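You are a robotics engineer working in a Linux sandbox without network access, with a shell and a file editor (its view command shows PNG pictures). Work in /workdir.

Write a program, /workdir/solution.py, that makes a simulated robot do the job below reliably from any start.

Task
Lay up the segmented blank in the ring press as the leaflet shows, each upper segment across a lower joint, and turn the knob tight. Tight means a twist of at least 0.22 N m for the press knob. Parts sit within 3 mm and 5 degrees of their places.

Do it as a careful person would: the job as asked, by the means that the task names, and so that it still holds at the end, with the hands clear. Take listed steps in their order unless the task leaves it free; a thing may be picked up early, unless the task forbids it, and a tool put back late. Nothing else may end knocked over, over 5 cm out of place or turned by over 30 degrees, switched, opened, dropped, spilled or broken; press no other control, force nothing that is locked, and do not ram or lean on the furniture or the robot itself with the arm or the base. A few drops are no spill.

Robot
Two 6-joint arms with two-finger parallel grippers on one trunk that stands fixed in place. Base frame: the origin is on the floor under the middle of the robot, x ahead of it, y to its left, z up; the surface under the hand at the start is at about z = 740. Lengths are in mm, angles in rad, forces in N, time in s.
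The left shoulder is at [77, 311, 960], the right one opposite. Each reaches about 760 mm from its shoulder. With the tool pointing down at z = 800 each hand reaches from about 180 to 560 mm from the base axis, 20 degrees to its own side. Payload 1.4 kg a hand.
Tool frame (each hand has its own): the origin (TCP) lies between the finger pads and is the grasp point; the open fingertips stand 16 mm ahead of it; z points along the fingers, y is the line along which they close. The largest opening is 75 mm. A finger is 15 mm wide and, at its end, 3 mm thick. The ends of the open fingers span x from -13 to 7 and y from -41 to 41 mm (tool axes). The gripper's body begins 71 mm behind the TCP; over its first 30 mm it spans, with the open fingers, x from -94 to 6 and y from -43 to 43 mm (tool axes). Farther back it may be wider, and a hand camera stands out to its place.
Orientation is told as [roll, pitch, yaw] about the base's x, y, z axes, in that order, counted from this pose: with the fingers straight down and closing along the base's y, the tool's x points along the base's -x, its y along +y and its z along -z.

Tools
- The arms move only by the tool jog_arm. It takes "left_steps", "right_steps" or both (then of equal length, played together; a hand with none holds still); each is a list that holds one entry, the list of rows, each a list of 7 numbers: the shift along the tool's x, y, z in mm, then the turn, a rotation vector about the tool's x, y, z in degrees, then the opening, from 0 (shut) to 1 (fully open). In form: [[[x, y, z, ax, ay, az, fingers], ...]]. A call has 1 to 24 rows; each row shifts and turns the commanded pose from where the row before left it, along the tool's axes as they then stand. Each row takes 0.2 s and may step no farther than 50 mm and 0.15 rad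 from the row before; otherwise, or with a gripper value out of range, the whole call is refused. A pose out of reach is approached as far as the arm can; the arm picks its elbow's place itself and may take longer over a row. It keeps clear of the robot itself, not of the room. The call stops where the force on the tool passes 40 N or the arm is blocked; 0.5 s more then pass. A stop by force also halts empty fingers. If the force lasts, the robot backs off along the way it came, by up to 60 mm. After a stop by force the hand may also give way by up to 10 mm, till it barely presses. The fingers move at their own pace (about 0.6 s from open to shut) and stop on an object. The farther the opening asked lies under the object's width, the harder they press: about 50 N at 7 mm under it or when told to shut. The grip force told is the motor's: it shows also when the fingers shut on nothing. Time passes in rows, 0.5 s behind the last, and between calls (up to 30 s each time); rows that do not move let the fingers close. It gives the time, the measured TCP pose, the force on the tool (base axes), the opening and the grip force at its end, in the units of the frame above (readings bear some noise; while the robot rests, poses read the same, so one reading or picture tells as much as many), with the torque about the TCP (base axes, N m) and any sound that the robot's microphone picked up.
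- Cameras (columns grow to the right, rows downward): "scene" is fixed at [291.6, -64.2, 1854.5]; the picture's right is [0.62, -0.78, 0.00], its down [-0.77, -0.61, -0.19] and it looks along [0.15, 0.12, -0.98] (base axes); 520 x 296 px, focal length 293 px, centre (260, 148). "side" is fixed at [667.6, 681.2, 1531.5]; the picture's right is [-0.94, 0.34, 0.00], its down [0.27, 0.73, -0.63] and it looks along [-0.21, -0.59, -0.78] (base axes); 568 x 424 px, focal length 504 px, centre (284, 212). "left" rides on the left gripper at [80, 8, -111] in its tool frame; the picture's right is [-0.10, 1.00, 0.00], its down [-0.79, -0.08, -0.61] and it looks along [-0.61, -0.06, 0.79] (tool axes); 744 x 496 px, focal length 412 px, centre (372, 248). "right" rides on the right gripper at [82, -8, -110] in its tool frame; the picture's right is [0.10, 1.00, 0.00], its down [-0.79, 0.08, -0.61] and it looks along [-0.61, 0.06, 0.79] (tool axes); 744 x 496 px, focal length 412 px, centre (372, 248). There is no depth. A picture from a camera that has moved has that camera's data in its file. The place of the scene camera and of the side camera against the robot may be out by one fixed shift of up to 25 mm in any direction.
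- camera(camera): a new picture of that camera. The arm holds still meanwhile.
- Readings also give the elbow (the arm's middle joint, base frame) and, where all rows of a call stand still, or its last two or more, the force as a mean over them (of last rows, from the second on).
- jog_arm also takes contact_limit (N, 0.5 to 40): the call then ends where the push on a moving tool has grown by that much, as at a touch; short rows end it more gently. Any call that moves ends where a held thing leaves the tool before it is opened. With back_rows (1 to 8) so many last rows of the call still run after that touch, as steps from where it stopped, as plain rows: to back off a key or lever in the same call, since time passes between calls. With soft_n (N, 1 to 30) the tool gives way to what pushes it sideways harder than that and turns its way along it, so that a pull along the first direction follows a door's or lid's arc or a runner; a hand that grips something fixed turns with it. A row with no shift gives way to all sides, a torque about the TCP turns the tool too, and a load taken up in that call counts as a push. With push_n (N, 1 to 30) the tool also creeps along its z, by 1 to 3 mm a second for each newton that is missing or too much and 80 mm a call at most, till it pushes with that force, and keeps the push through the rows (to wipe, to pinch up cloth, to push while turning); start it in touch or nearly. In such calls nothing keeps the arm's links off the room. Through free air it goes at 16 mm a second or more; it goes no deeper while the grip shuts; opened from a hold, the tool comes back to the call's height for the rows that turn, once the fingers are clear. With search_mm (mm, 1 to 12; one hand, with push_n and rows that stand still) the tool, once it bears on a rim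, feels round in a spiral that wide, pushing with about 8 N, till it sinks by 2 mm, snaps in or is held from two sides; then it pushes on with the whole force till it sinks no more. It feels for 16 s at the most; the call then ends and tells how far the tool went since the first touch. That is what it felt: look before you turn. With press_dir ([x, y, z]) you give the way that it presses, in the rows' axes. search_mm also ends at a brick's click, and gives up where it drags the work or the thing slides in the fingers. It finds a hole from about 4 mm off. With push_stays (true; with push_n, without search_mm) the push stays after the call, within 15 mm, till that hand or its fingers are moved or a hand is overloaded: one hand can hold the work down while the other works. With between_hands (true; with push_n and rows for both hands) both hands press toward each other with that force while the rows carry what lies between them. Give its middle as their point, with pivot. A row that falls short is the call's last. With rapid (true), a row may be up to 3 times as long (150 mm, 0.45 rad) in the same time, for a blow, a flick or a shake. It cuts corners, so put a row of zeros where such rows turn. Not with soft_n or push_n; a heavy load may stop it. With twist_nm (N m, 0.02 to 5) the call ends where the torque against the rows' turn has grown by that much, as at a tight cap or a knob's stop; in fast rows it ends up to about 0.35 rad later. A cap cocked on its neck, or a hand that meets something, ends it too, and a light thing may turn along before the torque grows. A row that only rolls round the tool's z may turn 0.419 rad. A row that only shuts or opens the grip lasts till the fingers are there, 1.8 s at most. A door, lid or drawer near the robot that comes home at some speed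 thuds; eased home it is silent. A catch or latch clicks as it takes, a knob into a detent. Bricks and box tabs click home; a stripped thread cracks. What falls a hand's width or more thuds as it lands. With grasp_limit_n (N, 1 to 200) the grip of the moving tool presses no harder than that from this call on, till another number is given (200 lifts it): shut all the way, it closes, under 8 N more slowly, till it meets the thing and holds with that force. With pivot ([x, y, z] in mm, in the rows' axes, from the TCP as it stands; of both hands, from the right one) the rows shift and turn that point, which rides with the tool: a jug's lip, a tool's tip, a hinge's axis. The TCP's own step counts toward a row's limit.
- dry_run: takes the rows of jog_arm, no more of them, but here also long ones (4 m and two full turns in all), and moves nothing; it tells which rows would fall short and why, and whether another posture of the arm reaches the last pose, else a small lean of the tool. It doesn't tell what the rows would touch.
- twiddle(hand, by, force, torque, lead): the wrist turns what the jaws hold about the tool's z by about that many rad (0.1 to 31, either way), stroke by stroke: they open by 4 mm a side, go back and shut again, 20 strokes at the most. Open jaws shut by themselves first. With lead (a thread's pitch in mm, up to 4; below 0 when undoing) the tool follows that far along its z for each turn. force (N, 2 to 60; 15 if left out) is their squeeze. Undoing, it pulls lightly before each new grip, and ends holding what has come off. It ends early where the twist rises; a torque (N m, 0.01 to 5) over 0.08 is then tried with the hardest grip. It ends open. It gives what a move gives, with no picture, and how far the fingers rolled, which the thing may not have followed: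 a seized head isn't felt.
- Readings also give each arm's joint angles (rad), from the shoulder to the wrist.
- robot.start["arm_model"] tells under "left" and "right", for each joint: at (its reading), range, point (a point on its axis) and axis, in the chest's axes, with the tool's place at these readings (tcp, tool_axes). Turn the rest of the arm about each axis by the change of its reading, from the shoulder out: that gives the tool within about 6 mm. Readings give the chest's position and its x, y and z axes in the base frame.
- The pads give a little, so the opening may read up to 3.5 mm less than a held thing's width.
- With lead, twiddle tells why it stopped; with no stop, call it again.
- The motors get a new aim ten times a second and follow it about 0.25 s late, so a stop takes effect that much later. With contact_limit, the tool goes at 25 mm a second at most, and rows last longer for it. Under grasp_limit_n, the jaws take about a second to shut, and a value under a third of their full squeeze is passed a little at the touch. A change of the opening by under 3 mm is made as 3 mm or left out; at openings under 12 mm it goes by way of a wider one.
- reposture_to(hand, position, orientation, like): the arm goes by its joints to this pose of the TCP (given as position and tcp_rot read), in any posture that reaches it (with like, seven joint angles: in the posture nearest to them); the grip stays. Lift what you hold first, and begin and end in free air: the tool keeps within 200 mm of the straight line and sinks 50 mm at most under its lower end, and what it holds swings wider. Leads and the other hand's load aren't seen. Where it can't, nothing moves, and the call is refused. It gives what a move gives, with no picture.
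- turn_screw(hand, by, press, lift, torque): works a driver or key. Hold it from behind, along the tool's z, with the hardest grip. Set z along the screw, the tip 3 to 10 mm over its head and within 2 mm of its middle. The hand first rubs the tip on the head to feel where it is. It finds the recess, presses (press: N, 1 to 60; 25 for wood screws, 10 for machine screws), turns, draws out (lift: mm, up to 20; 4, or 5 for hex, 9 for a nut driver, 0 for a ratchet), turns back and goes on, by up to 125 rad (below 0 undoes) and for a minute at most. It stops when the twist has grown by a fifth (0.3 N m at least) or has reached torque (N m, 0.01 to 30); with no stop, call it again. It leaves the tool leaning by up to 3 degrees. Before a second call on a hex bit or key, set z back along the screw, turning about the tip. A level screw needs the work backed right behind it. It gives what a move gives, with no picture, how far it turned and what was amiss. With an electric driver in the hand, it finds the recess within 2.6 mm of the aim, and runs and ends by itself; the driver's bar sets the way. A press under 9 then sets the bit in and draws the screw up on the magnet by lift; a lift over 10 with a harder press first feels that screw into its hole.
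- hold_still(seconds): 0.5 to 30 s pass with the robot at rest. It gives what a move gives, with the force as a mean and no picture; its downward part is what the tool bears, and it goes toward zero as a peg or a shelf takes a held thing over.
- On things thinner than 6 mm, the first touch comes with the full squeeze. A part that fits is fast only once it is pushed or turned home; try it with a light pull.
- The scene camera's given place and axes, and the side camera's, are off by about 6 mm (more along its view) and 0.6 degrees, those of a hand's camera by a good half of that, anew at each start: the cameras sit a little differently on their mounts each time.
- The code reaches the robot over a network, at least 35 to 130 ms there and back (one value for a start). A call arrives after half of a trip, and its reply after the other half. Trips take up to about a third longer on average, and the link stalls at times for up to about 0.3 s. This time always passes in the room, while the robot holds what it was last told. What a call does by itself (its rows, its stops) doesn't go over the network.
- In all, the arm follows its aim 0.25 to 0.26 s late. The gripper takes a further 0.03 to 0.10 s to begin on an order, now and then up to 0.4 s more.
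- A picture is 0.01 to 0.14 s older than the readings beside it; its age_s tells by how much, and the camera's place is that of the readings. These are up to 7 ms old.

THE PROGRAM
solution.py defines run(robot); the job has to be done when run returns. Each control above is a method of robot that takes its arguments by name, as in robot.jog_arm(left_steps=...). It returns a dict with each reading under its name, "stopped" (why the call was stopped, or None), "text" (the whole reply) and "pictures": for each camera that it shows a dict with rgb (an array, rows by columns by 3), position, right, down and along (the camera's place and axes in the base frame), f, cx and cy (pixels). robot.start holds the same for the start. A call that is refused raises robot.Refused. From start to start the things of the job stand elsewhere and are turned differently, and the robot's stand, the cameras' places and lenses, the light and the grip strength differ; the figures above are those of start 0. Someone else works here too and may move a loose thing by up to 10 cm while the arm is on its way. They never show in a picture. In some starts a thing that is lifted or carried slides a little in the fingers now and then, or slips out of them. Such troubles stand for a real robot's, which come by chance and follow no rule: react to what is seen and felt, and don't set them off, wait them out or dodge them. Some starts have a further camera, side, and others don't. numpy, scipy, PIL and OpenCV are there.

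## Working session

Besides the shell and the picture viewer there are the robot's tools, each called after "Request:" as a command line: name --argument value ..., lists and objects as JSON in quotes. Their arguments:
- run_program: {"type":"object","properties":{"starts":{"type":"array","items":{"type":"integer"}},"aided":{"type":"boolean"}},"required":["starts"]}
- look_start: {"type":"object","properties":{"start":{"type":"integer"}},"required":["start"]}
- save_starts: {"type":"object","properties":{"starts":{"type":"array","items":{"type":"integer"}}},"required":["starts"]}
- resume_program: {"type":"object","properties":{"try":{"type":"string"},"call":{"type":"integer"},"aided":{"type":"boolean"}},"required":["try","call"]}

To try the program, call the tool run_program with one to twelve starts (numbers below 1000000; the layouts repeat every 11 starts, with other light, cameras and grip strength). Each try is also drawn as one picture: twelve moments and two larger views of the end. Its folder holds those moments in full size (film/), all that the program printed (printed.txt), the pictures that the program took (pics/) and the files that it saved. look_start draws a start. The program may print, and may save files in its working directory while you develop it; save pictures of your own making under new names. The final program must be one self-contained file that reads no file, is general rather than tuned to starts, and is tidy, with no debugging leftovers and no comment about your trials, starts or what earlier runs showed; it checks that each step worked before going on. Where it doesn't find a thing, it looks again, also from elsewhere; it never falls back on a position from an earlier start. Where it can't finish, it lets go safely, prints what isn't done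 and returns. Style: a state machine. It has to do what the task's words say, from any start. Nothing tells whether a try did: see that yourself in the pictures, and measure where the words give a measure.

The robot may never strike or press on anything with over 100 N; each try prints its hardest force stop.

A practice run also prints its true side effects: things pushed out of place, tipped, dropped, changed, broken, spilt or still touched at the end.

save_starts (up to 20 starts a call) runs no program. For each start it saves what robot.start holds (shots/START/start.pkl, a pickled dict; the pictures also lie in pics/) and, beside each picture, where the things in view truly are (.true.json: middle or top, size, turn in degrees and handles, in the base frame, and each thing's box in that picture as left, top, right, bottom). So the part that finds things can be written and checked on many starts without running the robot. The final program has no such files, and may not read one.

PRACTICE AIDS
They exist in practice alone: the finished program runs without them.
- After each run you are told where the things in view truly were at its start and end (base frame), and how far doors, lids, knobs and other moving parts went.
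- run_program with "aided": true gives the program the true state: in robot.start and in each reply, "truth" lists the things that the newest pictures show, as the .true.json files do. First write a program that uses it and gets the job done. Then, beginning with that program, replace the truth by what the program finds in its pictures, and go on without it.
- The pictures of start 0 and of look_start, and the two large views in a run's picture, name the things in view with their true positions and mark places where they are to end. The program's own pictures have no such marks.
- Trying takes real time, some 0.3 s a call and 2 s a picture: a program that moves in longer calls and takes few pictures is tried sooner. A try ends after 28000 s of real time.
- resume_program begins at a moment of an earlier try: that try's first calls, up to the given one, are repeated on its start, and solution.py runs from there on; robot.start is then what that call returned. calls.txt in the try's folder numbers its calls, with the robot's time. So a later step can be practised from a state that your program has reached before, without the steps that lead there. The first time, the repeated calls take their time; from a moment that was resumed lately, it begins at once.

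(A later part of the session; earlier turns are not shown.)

Request:
run_program --starts '[0,8]'

```text
start 0: the program ran to its end; ended at 238 s after 110 calls; force stops 0; side effects: none; picture: runs/015_start0/film.png
truly, at the start (base frame, mm): ring press middle [570.0, 0.0, 796.0], turned -90.0 degrees; walnut segment middle [418.0, -29.0, 760.0], turned -120.0 degrees; walnut segment middle [384.0, 94.0, 754.0], turned 68.0 degrees; walnut segment middle [387.0, 320.0, 755.0], turned -19.0 degrees; walnut segment middle [430.0, 248.0, 760.0], turned 124.0 degrees; walnut segment middle [525.0, -155.0, 760.0], turned -90.0 degrees; walnut segment middle [403.0, -148.0, 756.0], turned -67.0 degrees; walnut segment middle [361.0, -276.0, 751.0], turned -70.0 degrees; walnut segment middle [298.0, -349.0, 751.0], turned 155.0 degrees; maple segment middle [716.0, 44.0, 760.0], turned -98.0 degrees; maple segment middle [695.0, 149.0, 760.0], turned -34.0 degrees; maple segment middle [525.0, 395.0, 760.0], turned -92.0 degrees; maple segment middle [631.0, 367.0, 760.0], turned 140.0 degrees; padauk segment middle [569.0, 141.0, 760.0], turned -138.0 degrees; padauk segment middle [706.0, -80.0, 760.0], turned 172.0 degrees; padauk segment middle [525.0, -240.0, 760.0], turned -90.0 degrees
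truly, at the end (base frame, mm): ring press middle [543.0, -8.0, 796.0], turned -102.0 degrees; walnut segment middle [370.0, -11.0, 751.0], turned -120.0 degrees; walnut segment middle [384.0, 94.0, 754.0], turned 68.0 degrees; walnut segment middle [387.0, 320.0, 754.0], turned -19.0 degrees; walnut segment middle [430.0, 248.0, 760.0], turned 124.0 degrees; walnut segment middle [525.0, -155.0, 760.0], turned -90.0 degrees; walnut segment middle [403.0, -148.0, 756.0], turned -67.0 degrees; walnut segment middle [361.0, -276.0, 751.0], turned -70.0 degrees; walnut segment middle [298.0, -349.0, 751.0], turned 155.0 degrees; maple segment middle [716.0, 44.0, 760.0], turned -98.0 degrees; maple segment middle [695.0, 149.0, 760.0], turned -34.0 degrees; maple segment middle [525.0, 395.0, 760.0], turned -92.0 degrees; maple segment middle [631.0, 367.0, 760.0], turned 140.0 degrees; padauk segment middle [569.0, 141.0, 760.0], turned -138.0 degrees; padauk segment middle [706.0, -80.0, 760.0], turned 172.0 degrees; padauk segment middle [525.0, -240.0, 760.0], turned -90.0 degrees
[47 102s] FOUND 17 ['maple segment']
[47 102s] PICK wal [415. -31.] left 5 0
[71 153s] TROUBLE the press is not where it was
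[82 183s] TROUBLE the press is not where it was
[89 196s] TROUBLE the press is not where it was
[96 210s] TROUBLE the press is not where it was
[103 224s] TROUBLE the press is not where it was
[110 238s] TROUBLE the press is not where it was

start 8: the program ran to its end; ended at 2467 s after 835 calls; force stops 0; side effects: blank segment4 is still touched; picture: runs/015_start8/film.png
truly, at the start (base frame, mm): ring press middle [570.0, -50.0, 796.0], turned -90.0 degrees; walnut segment middle [434.0, -9.0, 760.0], turned -101.0 degrees; walnut segment middle [339.0, 91.0, 751.0], turned 126.0 degrees; walnut segment middle [348.0, 303.0, 751.0], turned 25.0 degrees; walnut segment middle [459.0, 374.0, 754.0], turned -4.0 degrees; walnut segment middle [525.0, -205.0, 760.0], turned -90.0 degrees; walnut segment middle [393.0, -122.0, 751.0], turned 110.0 degrees; walnut segment middle [294.0, -342.0, 751.0], turned 107.0 degrees; walnut segment middle [464.0, -441.0, 760.0], turned 102.0 degrees; maple segment middle [698.0, 91.0, 760.0], turned -76.0 degrees; maple segment middle [578.0, 111.0, 760.0], turned 39.0 degrees; maple segment middle [557.0, 204.0, 760.0], turned -18.0 degrees; maple segment middle [621.0, 323.0, 760.0], turned 140.0 degrees; padauk segment middle [740.0, -106.0, 754.0], turned -91.0 degrees; padauk segment middle [689.0, -217.0, 760.0], turned 80.0 degrees; padauk segment middle [525.0, -290.0, 760.0], turned -90.0 degrees
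truly, at the end (base frame, mm): ring press middle [722.0, -97.0, 832.0], turned -25.0 degrees; walnut segment middle [428.0, -4.0, 760.0], turned -102.0 degrees; walnut segment middle [339.0, 91.0, 751.0], turned 126.0 degrees; walnut segment middle [348.0, 303.0, 751.0], turned 25.0 degrees; walnut segment middle [458.0, 359.0, 757.0], turned -3.0 degrees; walnut segment middle [583.0, -68.0, 817.0], turned -89.0 degrees; walnut segment middle [393.0, -122.0, 751.0], turned 110.0 degrees; walnut segment middle [294.0, -342.0, 751.0], turned 107.0 degrees; walnut segment middle [463.0, -441.0, 760.0], turned 101.0 degrees; maple segment middle [699.0, 94.0, 760.0], turned -80.0 degrees; maple segment middle [577.0, 111.0, 760.0], turned 39.0 degrees; maple segment middle [556.0, 204.0, 760.0], turned -18.0 degrees; maple segment middle [620.0, 323.0, 760.0], turned 140.0 degrees; padauk segment middle [740.0, -106.0, 754.0], turned -91.0 degrees; padauk segment middle [689.0, -217.0, 760.0], turned 77.0 degrees; padauk segment middle [524.0, -290.0, 760.0], turned -90.0 degrees
 [-32.  13.   0.] 45
[663 1933s]   NOW [-1.8  1.2  1.2] 0
[663 1933s] DRAG map [705.  97. 759.] 0 left [-32.  13.   0.] 45
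[670 1955s]   NOW [-1.9  0.6  1.1] 0
[670 1955s] DRAG map [705.  96. 759.] 0 left [-32.  13.   0.] 45
[677 1978s]   NOW [-1.8  0.5  1.2] 0
[677 1978s] DRAG map [705.  96. 759.] 0 left [-32.  13.   0.] 45
[684 2000s]   NOW [-1.5  1.4  1.4] 0
[684 2000s] DRAG map [705.  97. 759.] 0 left [-32.  13.   0.] 45
[691 2022s]   NOW [-1.2  0.8  1.6] 0
[691 2022s] DRAG map [706.  96. 759.] 0 left [-32.  13.   0.] 45
[698 2044s]   NOW [-2.1  0.9  1.2] 0
[698 2044s] DRAG map [705.  96. 759.] 0 left [-32.  13.   0.] 45
[705 2066s]   NOW [-2.1  1.2  1. ] 0
[705 2066s] DRAG map [705.  97. 759.] 0 left [-32.  13.   0.] 45
[712 2089s]   NOW [-2.2  0.6  1.4] 0
[712 2089s] DRAG map [705.  96. 759.] 0 left [-32.  13.   0.] 45
[719 2111s]   NOW [-1.9  0.3  1.3] 0
[719 2111s] DRAG map [705.  96. 759.] 0 left [-32.  13.   0.] 45
[726 2134s]   NOW [-1.9  0.7  1.5] 0
[726 2134s] DRAG map [705.  96. 759.] 0 left [-32.  13.   0.] 45
[733 2156s]   NOW [-1.4  0.4  1.6] 0
[733 2156s] DRAG map [705.  96. 759.] 0 left [-32.  13.   0.] 45
[740 2178s]   NOW [-2.1  0.   1.7] 0
[740 2178s] DRAG map [705.  96. 759.] 0 left [-32.  13.   0.] 45
[747 2199s]   NOW [-1.6  1.   1.2] 0
[747 2199s] DRAG map [705.  97. 759.] 0 left [-32.  13.   0.] 45
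[754 2222s]   NOW [-2.2 -0.3  1.5] 0
[754 2222s] DRAG map [705.  95. 760.] 0 left [-32.  13.   0.] 45
[761 2244s]   NOW [-2.1  0.9  1.4] 0
[761 2244s] DRAG map [705.  97. 759.] 0 left [-32.  13.   0.] 45
[768 2266s]   NOW [-2.1  0.7  1.1] 0
[768 2266s] DRAG map [705.  96. 759.] 0 left [-32.  13.   0.] 45
[775 2288s]   NOW [-1.9  0.7  1.4] 0
[775 2288s] DRAG map [705.  96. 759.] 0 left [-32.  13.   0.] 45
[782 2310s]   NOW [-2.5  0.5  1. ] 0
[782 2310s] DRAG map [705.  96. 759.] 0 left [-32.  13.   0.] 45
[789 2333s]   NOW [-1.9  1.1  1.3] 0
[789 2333s] DRAG map [705.  96. 759.] 0 left [-32.  13.   0.] 45
[796 2355s]   NOW [-1.5  1.5  1.3] 0
[796 2355s] DRAG map [705.  97. 759.] 0 left [-32.  13.   0.] 45
[803 2377s]   NOW [-1.8  1.4  1.2] 0
[803 2377s] DRAG map [705.  96. 759.] 0 left [-32.  13.   0.] 45
[810 2398s]   NOW [-1.7  0.8  1.6] 0
[810 2398s] DRAG map [705.  96. 759.] 0 left [-32.  13.   0.] 45
[817 2421s]   NOW [-1.6  1.   0.8] 0
[817 2421s] DRAG map [705.  96. 759.] 0 left [-32.  13.   0.] 45
[824 2444s]   NOW [-5.6  6.9  1.2] 0
[824 2444s] PICK wal [ 530. -199.] right 56 1
[835 2466s] TROUBLE the press is not where it was
```

```bash
cd /workdir; awk '{k=substr($1,2)+0} (k>=60&&k<=82)' runs/015_start0/log.txt | cut -c1-100 | grep -v 'state\|saved'; echo; grep -v 'state\|saved' runs/015_start8/log.txt | head -n 48 | cut -c1-100; tail -n 8 runs/015_start8/log.txt | cut -c1-100
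```

```text
[65 140s] press q0.88 s0.56 d[ 1.  -1.2 -0.2  0.1  0.1 -0.1]
[68 146s] at grasp [-0.  -0.3 -0.5  0.6 -0.4 -0.2]
[69 148s] width 7.40
[71 153s] press q0.22 s0.62 d[-1.1  0.5  0.6 -0.6  0.  -1.8]
[71 153s] TROUBLE the press is not where it was
[82 183s] press q0.31 s0.62 d[ 3.3 -3.  -0.9  0.3 -0.5 -0.3]
[82 183s] TROUBLE the press is not where it was

[47 99s] FOUND 16 ['walnut segment', 'knob']
[47 99s] DRAG wal [437.  -6. 760.] 0 left [-25.  25.   0.] 0
[49 106s] refit q0.65 s0.94 d[ 1.5  2.9 -0.  -0.2 -0.2 -0.4]
[54 120s]   NOW [0.4 1.5 0.8] 1
[54 120s] DRAG wal [439.  -7. 760.] 1 left [-25.  25.   0.] 0
[56 126s] refit q0.66 s1.00 d[ 0.4 -0.3 -0.9 -0.3  0.8  0.6]
[61 140s]   NOW [-0.2  0.4  0.9] 1
[61 140s] DRAG wal [439.  -6. 760.] 1 left [-25.  25.   0.] 0
[63 147s] refit q0.63 s0.98 d[-0.3 -0.4 -0.7 -0.4  1.   0.8]
[68 161s]   NOW [-0.8  0.3  0.5] 1
[68 161s] DRAG wal [438.  -6. 760.] 1 left [-25.  25.   0.] 0
[70 168s] refit q0.65 s1.00 d[ 0.3  0.4 -0.7 -0.   0.8  0.7]
[75 182s]   NOW [-0.1  1.   0.9] 1
[75 182s] DRAG wal [438.  -5. 760.] 1 left [-25.  25.   0.] 0
[77 188s] refit q0.66 s1.00 d[ 0.6 -0.3 -0.5 -0.3  1.   0.6]
[82 202s]   NOW [0.  1.1 0.4] 1
[82 202s] DRAG wal [438.  -5. 760.] 1 left [-25.  25.   0.] 0
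[84 208s] refit q0.68 s1.00 d[ 0.7 -0.3 -0.8 -0.6  1.1  0.2]
[89 221s]   NOW [-0.1  1.5  0.7] 1
[89 221s] DRAG wal [437.  -4. 760.] 1 left [-25.  25.   0.] 0
[91 228s] refit q0.66 s1.00 d[ 1.2 -0.1 -0.2 -0.4  0.9  0.4]
[96 241s]   NOW [0.6 2.8 0.4] 1
[96 241s] DRAG wal [437.  -2. 760.] 1 left [-25.  25.   0.] 0
[98 248s] refit q0.68 s0.99 d[ 2.5 -1.5 -0.6 -0.6  0.9  0.1]
[103 262s]   NOW [1.5 2.5 0.2] 1
[103 262s] DRAG wal [437.  -2. 760.] 1 left [-25.  25.   0.] 0
[105 268s] refit q0.68 s0.99 d[ 1.9 -1.  -0.3 -0.7  0.7  0. ]
[110 282s]   NOW [0.7 1.9 0.5] 1
[110 282s] DRAG wal [436.  -1. 760.] 1 left [-25.  25.   0.] 0
[112 288s] refit q0.69 s1.00 d[ 1.9 -0.7 -0.4 -0.4  0.9  0.2]
[117 302s]   NOW [1.3 1.4 0.3] 1
[117 302s] DRAG wal [436.  -2. 760.] 1 left [-25.  25.   0.] 0
[119 308s] refit q0.67 s1.00 d[ 1.4 -1.4 -0.3 -0.7  0.8 -0.2]
[124 322s]   NOW [0.7 2.3 0.4] 1
[128 334s] press q0.86 s0.62 d[ 0.6 -0.7  0.3 -0.  -0.  -0.3]
[130 338s] at grasp [ 1.  -0.2 -0.4  1.1 -0.3 -0.2]
[131 340s] width 7.60
[133 345s] press q0.85 s0.63 d[-1.9  0.6 -0.7 -0.1  0.1 -0.2]
[133 345s] DRAWN [-5.8 -5.7  0.7  0.1 -0.1  0.6]
[135 348s] press q0.85 s0.62 d[-1.8  0.5 -0.9 -0.1  0.1  0.2]
[135 348s] DRAWN [ 3.1 -0.3  0.9  0.1 -0.1 -0.7]
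[137 349s] press q0.85 s0.69 d[-0.3  1.  -0.1  0.1 -0.   0.1]
[138 352s] DRAG pad [ 743. -111.  755.] 20 right [-35.   0.   0.] 58
[140 358s] refit q0.19 s0.40 d[11.4  2.8  0.9  0.6 -0.  -3.1]
[140 358s] TROUBLE the padauk segment is not where it was
[145 366s] PICK pla [ 723. -379.] right 239 0
[147 370s] refit q0.27 s0.99 d[ 0.5 -8.8 13.9 -0.   0.9  7.2]
[147 370s] TROUBLE the plate is not where it was
[830 2459s] at grasp [ 1.6  0.3  0.5 -0.3  1.  -0. ]
[831 2461s] width 49.00
[833 2463s] held q0.87 s0.85 d[-0.   0.5  0.1 -0.1 -0.3 -0.1]
[833 2463s] state lay
[835 2466s] held q0.85 s0.85 d[ 0.  -0.   0.  -0.1 -0.  -0.1]
[835 2466s] press q0.08 s0.34 d[10.9 -2.   4.8 -0.3 -0.3 -1.9]
[835 2466s] TROUBLE the press is not where it was
[835 2466s] state recover
```

View /workdir/runs/015_start8/film.png

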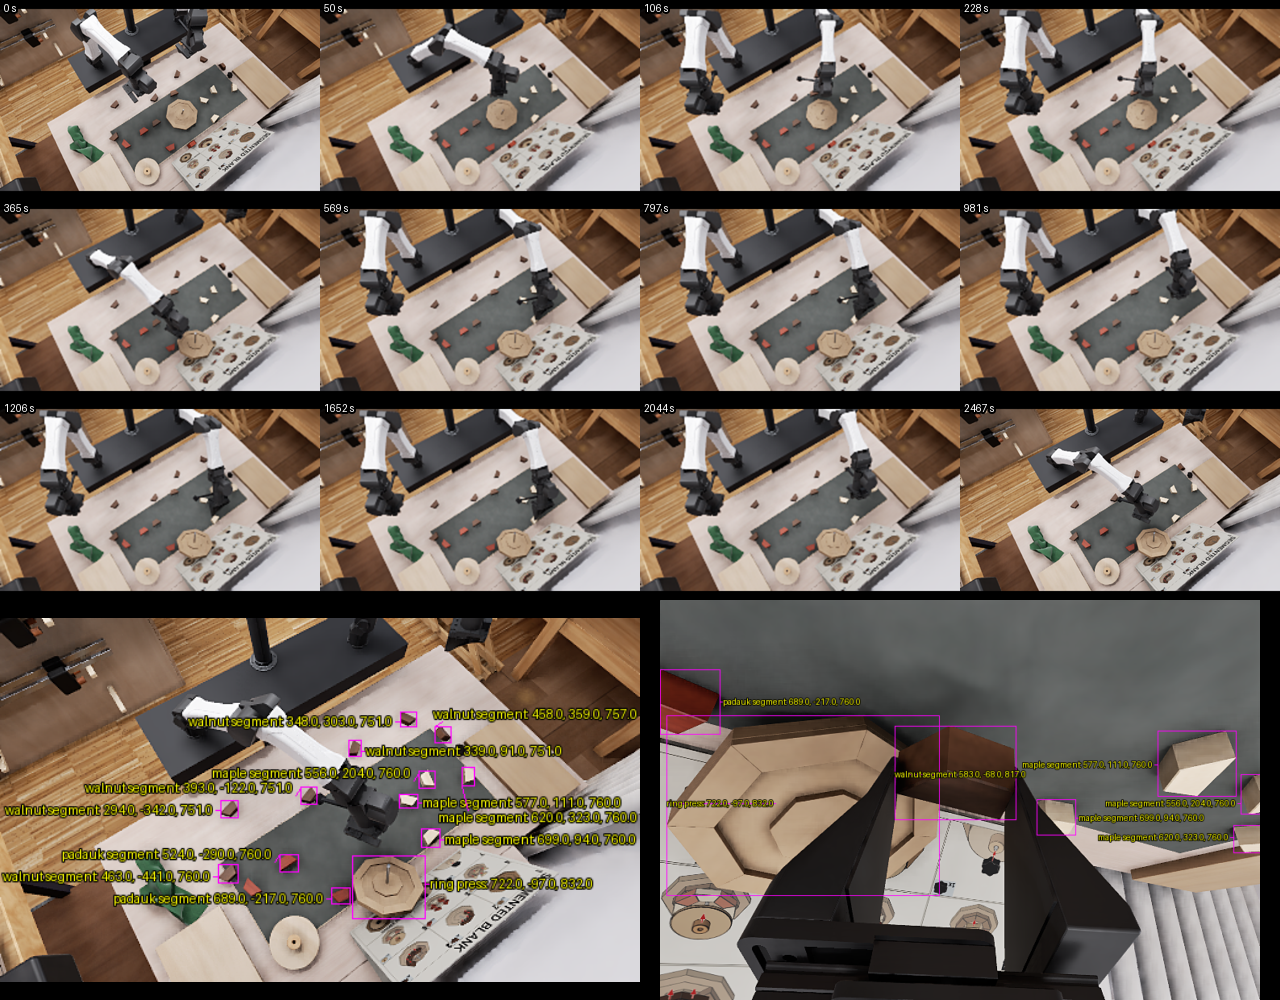

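```bash
cd /workdir && wc -l src/*.py tmp/harness.py && cat build.sh tmp/harness.py tmp/e11.py
```

```text
  188 src/arm.py
  181 src/choose.py
   63 src/colour.py
   63 src/devarm.py
   32 src/grasp.py
  121 src/job.py
  149 src/kin.py
  115 src/plan.py
  249 src/scene.py
   92 src/shapes.py
  259 src/skills.py
  289 src/vis.py
   48 tmp/harness.py
 1849 total
#!/bin/sh
cd /workdir; cat src/kin.py src/vis.py src/shapes.py src/arm.py src/colour.py src/grasp.py src/scene.py src/plan.py src/choose.py src/skills.py src/job.py "$@" > solution.py


# ---- dev harness
import pickle, os, time
np.set_printoptions(precision=1, suppress=True, linewidth=200)
class Rec:
    def __init__(s, robot): s.r = robot; s.start = robot.start; s.Refused = robot.Refused; s.n = 0; s.t = robot.start['time']; s.truth = None; s.reply = robot.start
    def __getattr__(s, name):
        def call(**kw):
            s.n += 1; r = getattr(s.r, name)(**kw); s.t = r.get('time', s.t); s.truth = r.get('truth', s.truth)
            if name != 'camera': s.reply = r
            return r
        return call
SEATS = [None] + sum(LEAFLET, [])
REC = None; VERB = 1; OUT = None; NPIC = [0]
def LOG(tag, *a):
    if len(a) == 3 and isinstance(a[0], View):
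        view, thing, fit = a
        if getattr(view, 'im', None) is None: view.im = np.ascontiguousarray(cv2.resize(view.smooth[:, :, ::-1].astype(np.uint8), None, fx=1.5, fy=1.5)); view.k = REC.n
        o = Outline(view, thing.shape, fit.T, [] if tag == 'held' else REC.W.scene.bodies(thing), 5.0)
        for p in (o.seen_at(fit.T)[0] if len(o) else []): cv2.circle(view.im, tuple(int(((x + .5) * 1.5 - .5) * 16) for x in p), 12, (0, 255, 0) if tag != 'press' else (255, 0, 255), -1, cv2.LINE_AA, 4)
        cv2.imwrite(f'v{view.k:04d}.jpg', view.im[::-1, ::-1])
        d = difference(thing.T, fit.T); d[3:] /= DEG
        txt = f'{tag} q{fit.quality:.2f} s{fit.seen:.2f} d{d}'
    else:
        txt = tag + ' ' + ' '.join(str(np.r_[x[:3], x[3:] / DEG]) if isinstance(x, np.ndarray) and x.shape == (6,) else '%.2f' % x if isinstance(x, float) else str(x) for x in a)
    line = f'[{REC.n} {REC.t:.0f}s] {txt}'
    open('log.txt', 'a').write(line + '\n')
    if tag.isupper(): print(line)
def save(W, name=None):
    S = W.scene
    arms = [{k: v for k, v in a.__dict__.items() if k not in ('robot', 'kin', 'told', 'held')} | dict(held=S.things.index(a.held) if a.held else None) for a in S.arms]
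    extra = {k: v for k, v in S.__dict__.items() if isinstance(v, (np.ndarray, float, int))}
    pickle.dump(dict(arms=arms, press=S.press.T, extra=extra, things=[(t.kind.name, t.T, t.trust, SEATS.index(t.seat)) for t in S.things], busy=[S.arms.index(a) for a in W.busy], n=REC.n, start=REC.first), open(f'state{REC.n}.pkl', 'wb'))
    LOG('saved', REC.n, name)
def begin(robot, resume=None):
    global REC
    REC = Rec(robot); REC.first = {k: v for k, v in robot.start.items()}
    if resume:
        D = pickle.load(open(resume, 'rb')); REC.start = REC.first = D['start']; REC.n = D['n']
    REC.W = W = Worker(REC); S = W.scene
    if resume:
        kinds = {k.name: k for k in PARTS}; S.press = Thing(RING_PRESS, D['press']); S.__dict__.update(D['extra'])
        for k, T, trust, st in D['things']: S.things.append(Thing(kinds[k], T, trust)); S.things[-1].seat = SEATS[st]
        for a, d in zip(S.arms, D['arms']):
            a.__dict__.update(d); a.set_errors(a.errors); a.held = None if d['held'] is None else S.things[d['held']]
        W.busy = [S.arms[i] for i in D['busy']]
    return W
def run(robot):
    W = begin(robot); S = W.scene
    for a in S.arms: a.mount = find_mount(a, robot.start['pictures'][a.name]).T
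    J = Job(W); J.MOST_TROUBLES = 6; J.run(J.calibrate)
```

```bash
cd /workdir && cat src/kin.py src/arm.py
```

```text
import itertools
import math

import cv2
import numpy as np
from scipy.optimize import least_squares, linear_sum_assignment
from scipy.spatial import ConvexHull
from scipy.spatial.transform import Rotation

DEG = math.pi / 180
UP = np.array([0.0, 0.0, 1.0])
WORLD = np.eye(3)
TOOL_DOWN = np.diag([-1.0, 1.0, -1.0])


# --------------------------------------------------------------------------- geometry

def norm(v):
    return np.linalg.norm(v, axis=-1)


def unit(v):
    v = np.asarray(v, float)
    return v / np.maximum(norm(v), 1e-12)[..., None]


def wrap(a, period=2 * math.pi):
    return (a + period / 2) % period - period / 2


def rot(v):
    return Rotation.from_rotvec(v).as_matrix()


def rotvec(R):
    return Rotation.from_matrix(R).as_rotvec()


def about(axis, angle):
    """Rotations about the x (0), y (1) or z (2) axis."""
    i, j = (axis + 1) % 3, (axis + 2) % 3
    R = np.zeros(np.shape(angle) + (3, 3))
    R[..., axis, axis] = 1.0
    R[..., i, i] = R[..., j, j] = np.cos(angle)
    R[..., j, i] = np.sin(angle)
    R[..., i, j] = -R[..., j, i]
    return R


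def pose(R=WORLD, p=(0, 0, 0)):
    T = np.zeros(np.broadcast_shapes(np.shape(R)[:-2], np.shape(p)[:-1]) + (4, 4))
    T[..., :3, :3], T[..., :3, 3], T[..., 3, 3] = R, p, 1.0
    return T


def shift(p):
    return pose(WORLD, p)


def lifted(T, height):
    return shift(height * UP) @ T


def inv(T):
    Rt = np.swapaxes(T[..., :3, :3], -1, -2)
    return pose(Rt, -(Rt @ T[..., :3, 3:])[..., 0])


def apply(T, pts):
    """Points under one pose, or under each pose of a stack."""
    pts = np.asarray(pts, float)
    if T.ndim == 2:
        return pts @ T[:3, :3].T + T[:3, 3]
    return pts @ np.swapaxes(T[..., :3, :3], -1, -2) + T[..., None, :3, 3]


def nudged(T, step):
    return T @ pose(rot(step[3:]), step[:3])


def difference(T, goal):
    """The step, in the axes of T, that leads to goal."""
    D = inv(T) @ goal
    return np.r_[D[:3, 3], rotvec(D[:3, :3])]


def yaw_of(T):
    return math.atan2(T[1, 0], T[0, 0])


def tilt_of(T):
    return math.acos(min(1.0, abs(T[2, 2])))


def tool_pose(p, yaw=0.0, tilt=0.0, spin=0.0):
    """Fingers down, tipped forward by tilt towards the heading yaw and spun about their own axis (degrees)."""
    return pose(about(2, yaw * DEG) @ about(1, -tilt * DEG) @ TOOL_DOWN @ about(2, spin * DEG), p)


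class Kinematics:
    """One arm; its joints are azimuth, shoulder, elbow, wrist pitch, wrist lean and roll."""
    SHOULDER, UPPER, FORE, WRIST, STRAIGHT = 20.0, 264.0, 252.2, 74.0, 0.240
    TCP = np.array([44.0, 0.0, 166.3])
    LOW = np.array([-2.5, -1.535, 0.24, -1.535, -1.535, -2.059])
    HIGH = np.array([2.5, 2.059, 3.054, 1.535, 1.535, 2.059])

    def __init__(self, side):
        self.side = side
        self.base = np.array([60.0, 300.0 * side, 960.0])

    def from_reading(self, q):
        s = self.side
        return np.array([-s * q[0], q[1], q[3], q[4], s * (q[5] - math.pi / 2), -s * q[6]])

    def forward(self, q):
        az, shoulder, elbow, wrist, lean, roll = np.moveaxis(q, -1, 0)
        links = ((self.UPPER, shoulder), (self.FORE, shoulder + elbow - self.STRAIGHT),
                 (self.WRIST, shoulder + elbow + wrist))
        r = self.SHOULDER + sum(length * np.sin(a) for length, a in links)
        z = sum(length * np.cos(a) for length, a in links)
        R = about(2, az) @ about(1, links[2][1]) @ about(0, -lean) @ about(2, roll)
        return pose(R, self.base + np.stack([r * np.cos(az), r * np.sin(az), z], -1) + R @ self.TCP)

    def inverse(self, T):
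        """Elbow-up joints for the poses; NaN where they lie out of reach."""
        R = T[..., :3, :3]
        w = T[..., :3, 3] - R @ self.TCP - self.base
        az = np.arctan2(w[..., 1], w[..., 0])
        L = about(2, -az) @ R
        lean = np.arcsin(np.clip(L[..., 1, 2], -1, 1))
        pitch = (np.arctan2(L[..., 0, 2], L[..., 2, 2]) + 1.0) % (2 * math.pi) - 1.0
        roll = np.arctan2(L[..., 1, 0], L[..., 1, 1])
        r = np.hypot(w[..., 0], w[..., 1]) - self.SHOULDER - self.WRIST * np.sin(pitch)
        z = w[..., 2] - self.WRIST * np.cos(pitch)
        c = (r * r + z * z - self.UPPER ** 2 - self.FORE ** 2) / (2 * self.UPPER * self.FORE)
        bend = np.where(np.abs(c) <= 1, np.arccos(np.clip(c, -1, 1)), np.nan)
        shoulder = np.arctan2(r, z) - np.arctan2(self.FORE * np.sin(bend), self.UPPER + self.FORE * c)
        elbow = bend + self.STRAIGHT
        return np.stack([az, shoulder, elbow, pitch - shoulder - elbow, lean, roll], -1)

    def jacobian(self, q):
        """Shift of the TCP and turn of the tool, in base axes, for a small step of each joint."""
        T, moved = self.forward(q), self.forward(q + 1e-5 * np.eye(6))
        return np.c_[moved[:, :3, 3] - T[:3, 3], rotvec(moved[:, :3, :3] @ T[:3, :3].T)].T / 1e-5

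    def ease(self, q):
        """How far (degrees) the joints are from their limits; the bend of the elbow counts half."""
        low = (q - self.LOW) * [1, 1, 0.5, 1, 1, 1]
        return np.nan_to_num(np.minimum(low, self.HIGH - q).min(-1) / DEG, nan=-90.0)


# --------------------------------------------------------------------------- arms

class Trouble(Exception):
    """A step did not go as planned; the job looks again and goes on."""


def camera_pose(picture):
    R = np.c_[picture["right"], picture["down"], picture["along"]]
    return pose(rot(rotvec(R)), picture["position"])


class Arm:
    """One arm with its hand. Poses are true ones: the readings put right by the calibrated errors."""
    MOUNTS = {"left": ((-28.45, -31.38, 91.77), (80.5, 7.9, -110.2)),
              "right": ((-30.59, -27.73, 81.12), (80.5, -7.9, -110.2))}
    OPEN = 75.0
    # What the readings miss: six joint offsets and the wrist's sag (degrees), and the shift of the arm's base (mm).
    USUAL_ERRORS = np.array([0, 0, 0, 0, 0, -1.0, 0.9, 0, 0, 0])
    ERROR_SPREAD = np.array([0.5, 1.4, 1.2, 2.0, 1.3, 2.2, 0.4, 6.0, 1.6, 1.0])
    # Per joint: the lead that overcomes friction in a steady move, and the threshold, gain
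    # and scatter of its answer to a pulse of one row.
    LEAD = np.array([0.33, 1.35, 0.8, 0.7, 0.55, 0.55]) * DEG
    THRESHOLD = np.array([[0.85, 2.5, 1.3, 1.3, 0.9, 0.85], [0.85, 2.1, 1.2, 0.9, 0.9, 0.85]]) * DEG
    GAIN = np.array([0.4, 0.65, 0.7, 0.42, 0.3, 0.37])
    SCATTER = np.array([0.08, 0.22, 0.16, 0.08, 0.06, 0.06]) * DEG
    SUBSETS = np.array(list(itertools.product((0.0, 1.0), repeat=6)))[1:]

    def __init__(self, robot, name):
        self.robot, self.name = robot, name
        self.side = 1 if name == "left" else -1
        self.told, self.kin = Kinematics(self.side), Kinematics(self.side)
        turn, place = self.MOUNTS[name]
        self.nominal_mount = self.mount = pose(rot(np.array(turn) * DEG), place)
        self.set_errors(self.USUAL_ERRORS)
        self.held, self.in_hand = None, None
        self.lead = np.array([self.LEAD, self.LEAD])
        self.threshold = self.THRESHOLD.copy()
        self.read(robot.start)
        self.command, self.opening = self.reading, self.OPEN
        self.told_mount = inv(self.reading) @ camera_pose(robot.start["pictures"][name])

    def set_errors(self, errors):
        self.errors = errors
        self.kin.base = self.told.base + errors[7:]

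    def bend(self, q):
        """How far the true joints are ahead of their readings."""
        return (self.errors[:6] + np.sin(q[..., 1:4].sum(-1))[..., None] * self.errors[6] * np.eye(6)[3]) * DEG

    def ease(self, q):
        return np.minimum(self.kin.ease(q), self.kin.ease(q - self.bend(q)))

    @property
    def q(self):
        return self.joints + self.bend(self.joints)

    @property
    def T(self):
        return self.kin.forward(self.q)

    def read(self, reply):
        roll, pitch, yaw = reply[self.name + "_tcp_rot"]
        R = about(2, yaw) @ about(1, pitch) @ about(0, roll) @ TOOL_DOWN
        self.width = reply[self.name + "_grip_width"]
        self.moment = np.array(reply[self.name + "_moment"])
        self.locate(pose(R, reply[self.name + "_position"]), self.told.from_reading(reply[self.name + "_joint angles"]))

    def locate(self, reading, q):
        """Finds the joints, near q, that go with a reading of the tool's pose."""
        weights = np.repeat([0.03, 3.0], 3)
        A = np.r_[self.told.jacobian(q) * weights[:, None], np.eye(6)]
        b = np.r_[self.twist(self.told.forward(q), reading) * weights, np.zeros(6)]
        self.reading, self.joints = reading, q + np.linalg.lstsq(A, b, rcond=None)[0]

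    def picture(self):
        picture = self.robot.camera(camera=self.name)["pictures"][self.name]
        self.locate(camera_pose(picture) @ inv(self.told_mount), self.joints)
        return picture

    @staticmethod
    def twist(T, goal):
        return np.r_[goal[:3, 3] - T[:3, 3], rotvec(goal[:3, :3] @ T[:3, :3].T)]

    def play(self, aims, opening=None, **options):
        """Sends the joint aims, one a row, and raises Trouble if the robot stops early."""
        if opening is not None:
            self.opening = float(np.clip(opening, 0.0, self.OPEN))
        stretch = 3.0 if options.get("rapid") else 1.0
        aims, rows = np.array(aims), []
        aims = aims - self.bend(aims - self.bend(aims))
        for goal in self.told.forward(np.clip(aims, self.told.LOW + 0.02, self.told.HIGH)):
            whole = difference(self.command, goal)
            parts = int(max(norm(whole[:3]) / 49.0, norm(whole[3:]) / 0.148) / stretch) + 1
            for left in range(parts, 0, -1):
                step = difference(self.command, goal) / left
                rows.append([*step[:3].tolist(), *(step[3:] / DEG).tolist(), self.opening / self.OPEN])
                self.command = nudged(self.command, step)
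        for i in range(0, len(rows), 24):
            reply = self.robot.jog_arm(**{self.name + "_steps": [rows[i:i + 24]]}, **options)
            self.read(reply)
            if reply["stopped"]:
                self.regain()
                raise Trouble(f"the {self.name} arm stopped: {reply['stopped']}")

    def regain(self):
        """Makes the present pose the commanded one."""
        self.command = self.reading
        roll, pitch, yaw = Rotation.from_matrix(self.reading[:3, :3] @ TOOL_DOWN).as_euler("xyz")
        self.read(self.robot.reposture_to(hand=self.name, position=self.reading[:3, 3].tolist(),
                                          orientation=[roll, pitch, yaw]))

    def grip(self, opening):
        """Sets the fingers to the opening (mm) with the arm at rest."""
        self.play([self.q] * 3, opening)

    def follow(self, waypoints, step=40.0, opening=None):
        """Moves through the joint waypoints, step mm a row at most, leading each joint by its friction."""
        knots = np.array([self.q, *waypoints])
        fine = np.concatenate([np.linspace(a, b, 8, endpoint=False) for a, b in zip(knots, knots[1:])] + [knots[-1:]])
        T = self.kin.forward(fine)
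        lengths = np.maximum(norm(np.diff(T[:, :3, 3], axis=0)), 330 * np.abs(np.diff(fine, axis=0)).max(1))
        travelled = np.r_[0, np.cumsum(lengths + 1e-6)]
        n = int(travelled[-1] / step + 2.5)
        pace = np.minimum(np.minimum(np.arange(n) + 1, n - np.arange(n)) * 0.4, 1.0)
        at = np.cumsum(pace) / pace.sum() * travelled[-1]
        path = np.stack([np.interp(at, travelled, column) for column in fine.T], 1)
        moves = np.diff(path, axis=0, prepend=[self.q])
        ways = np.sign(moves) * (np.abs(moves) > 0.03 * DEG) * (np.ptp(fine, axis=0) > 0.2 * DEG)
        aims = path + ways * np.where(ways > 0, self.lead[1], self.lead[0])
        self.play([*aims, aims[-1], aims[-1], path[-1]], opening)
        for j in np.flatnonzero(np.abs(moves[-3:].sum(0)) * np.abs(ways[-1]) > 1.0 * DEG):
            way = int(ways[-1, j] > 0)
            learnt = self.lead[way, j] + 0.25 * (path[-1, j] - self.q[j]) * ways[-1, j]
            self.lead[way, j] = np.clip(learnt, 0.3 * self.LEAD[j], 1.8 * self.LEAD[j])

    def line(self, goal, step=10.0, opening=None):
        """Moves the tool straight to the pose."""
        start = self.T
        whole = difference(start, goal)
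        n = int(norm(whole[:3]) / 15) + 1
        qs = self.kin.inverse(np.array([nudged(start, whole * i / n) for i in range(1, n + 1)]))
        if self.ease(qs).min() < 0.5:
            raise Trouble(f"the {self.name} arm does not reach that far")
        self.follow(qs, step, opening)

    def misses(self, goal, axes, slack):
        """The way left to the goal along and about the axes, in multiples of the slack (mm, degrees)."""
        return self.weights(axes, slack) @ self.twist(self.T, goal)

    @staticmethod
    def weights(axes, slack):
        return np.kron(np.eye(2), axes.T) / (np.array(slack) * np.repeat([1.0, DEG], 3))[:, None]

    def settle(self, goal, axes, slack, tries=3):
        """Taps the joints towards the goal till the tool is within the slack; tells whether it is."""
        for _ in range(tries):
            miss = self.misses(goal, axes, slack)
            if np.abs(miss).max() < 1.0:
                return True
            self.tap(self.best_steps(miss, self.weights(axes, slack) @ self.kin.jacobian(self.q)))
        return np.abs(self.misses(goal, axes, slack)).max() < 1.0

    def best_steps(self, miss, J):
        """Joint steps that leave the least miss, given that every joint that moves adds scatter."""
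        effect = (J * J).sum(0)
        A = J * self.SUBSETS[:, None, :]
        At = np.swapaxes(A, 1, 2)
        steps = np.linalg.solve(At @ A + np.diag(0.02 * effect), (At @ miss)[..., None])[..., 0]
        scatter = self.SUBSETS * self.SCATTER ** 2 + 0.02 * steps ** 2
        left = miss - steps @ J.T
        return steps[(norm(left) ** 2 + scatter @ effect + 10.0 * (np.abs(left).max(1) > 0.8)).argmin()]

    def tap(self, steps):
        """Moves joints by small steps: a pulse for the finest ones, a held lead for the others."""
        before, ways, joints = self.q, np.sign(steps), np.arange(6)
        up = (steps > 0).astype(int)
        held = np.abs(steps) > 0.8 * DEG
        pulse = ways * (self.threshold[up, joints] + np.abs(steps) / self.GAIN)
        lead = np.where(held, steps + ways * self.lead[up, joints], 0.0)
        aims = [lead] * (3 * held.any()) + [np.where(held, lead, pulse), steps]
        self.play(before + np.array(aims), rapid=True)
        gone = (self.q - before) * ways
        for j in np.flatnonzero((ways != 0) & ~held):
            short = (abs(steps[j]) - gone[j]) / self.GAIN[j]
            learnt = self.threshold[up[j], j] + 0.45 * short
            self.threshold[up[j], j] = np.clip(learnt, 0.4 * self.THRESHOLD[0, j], 1.8 * self.THRESHOLD[0, j])
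```

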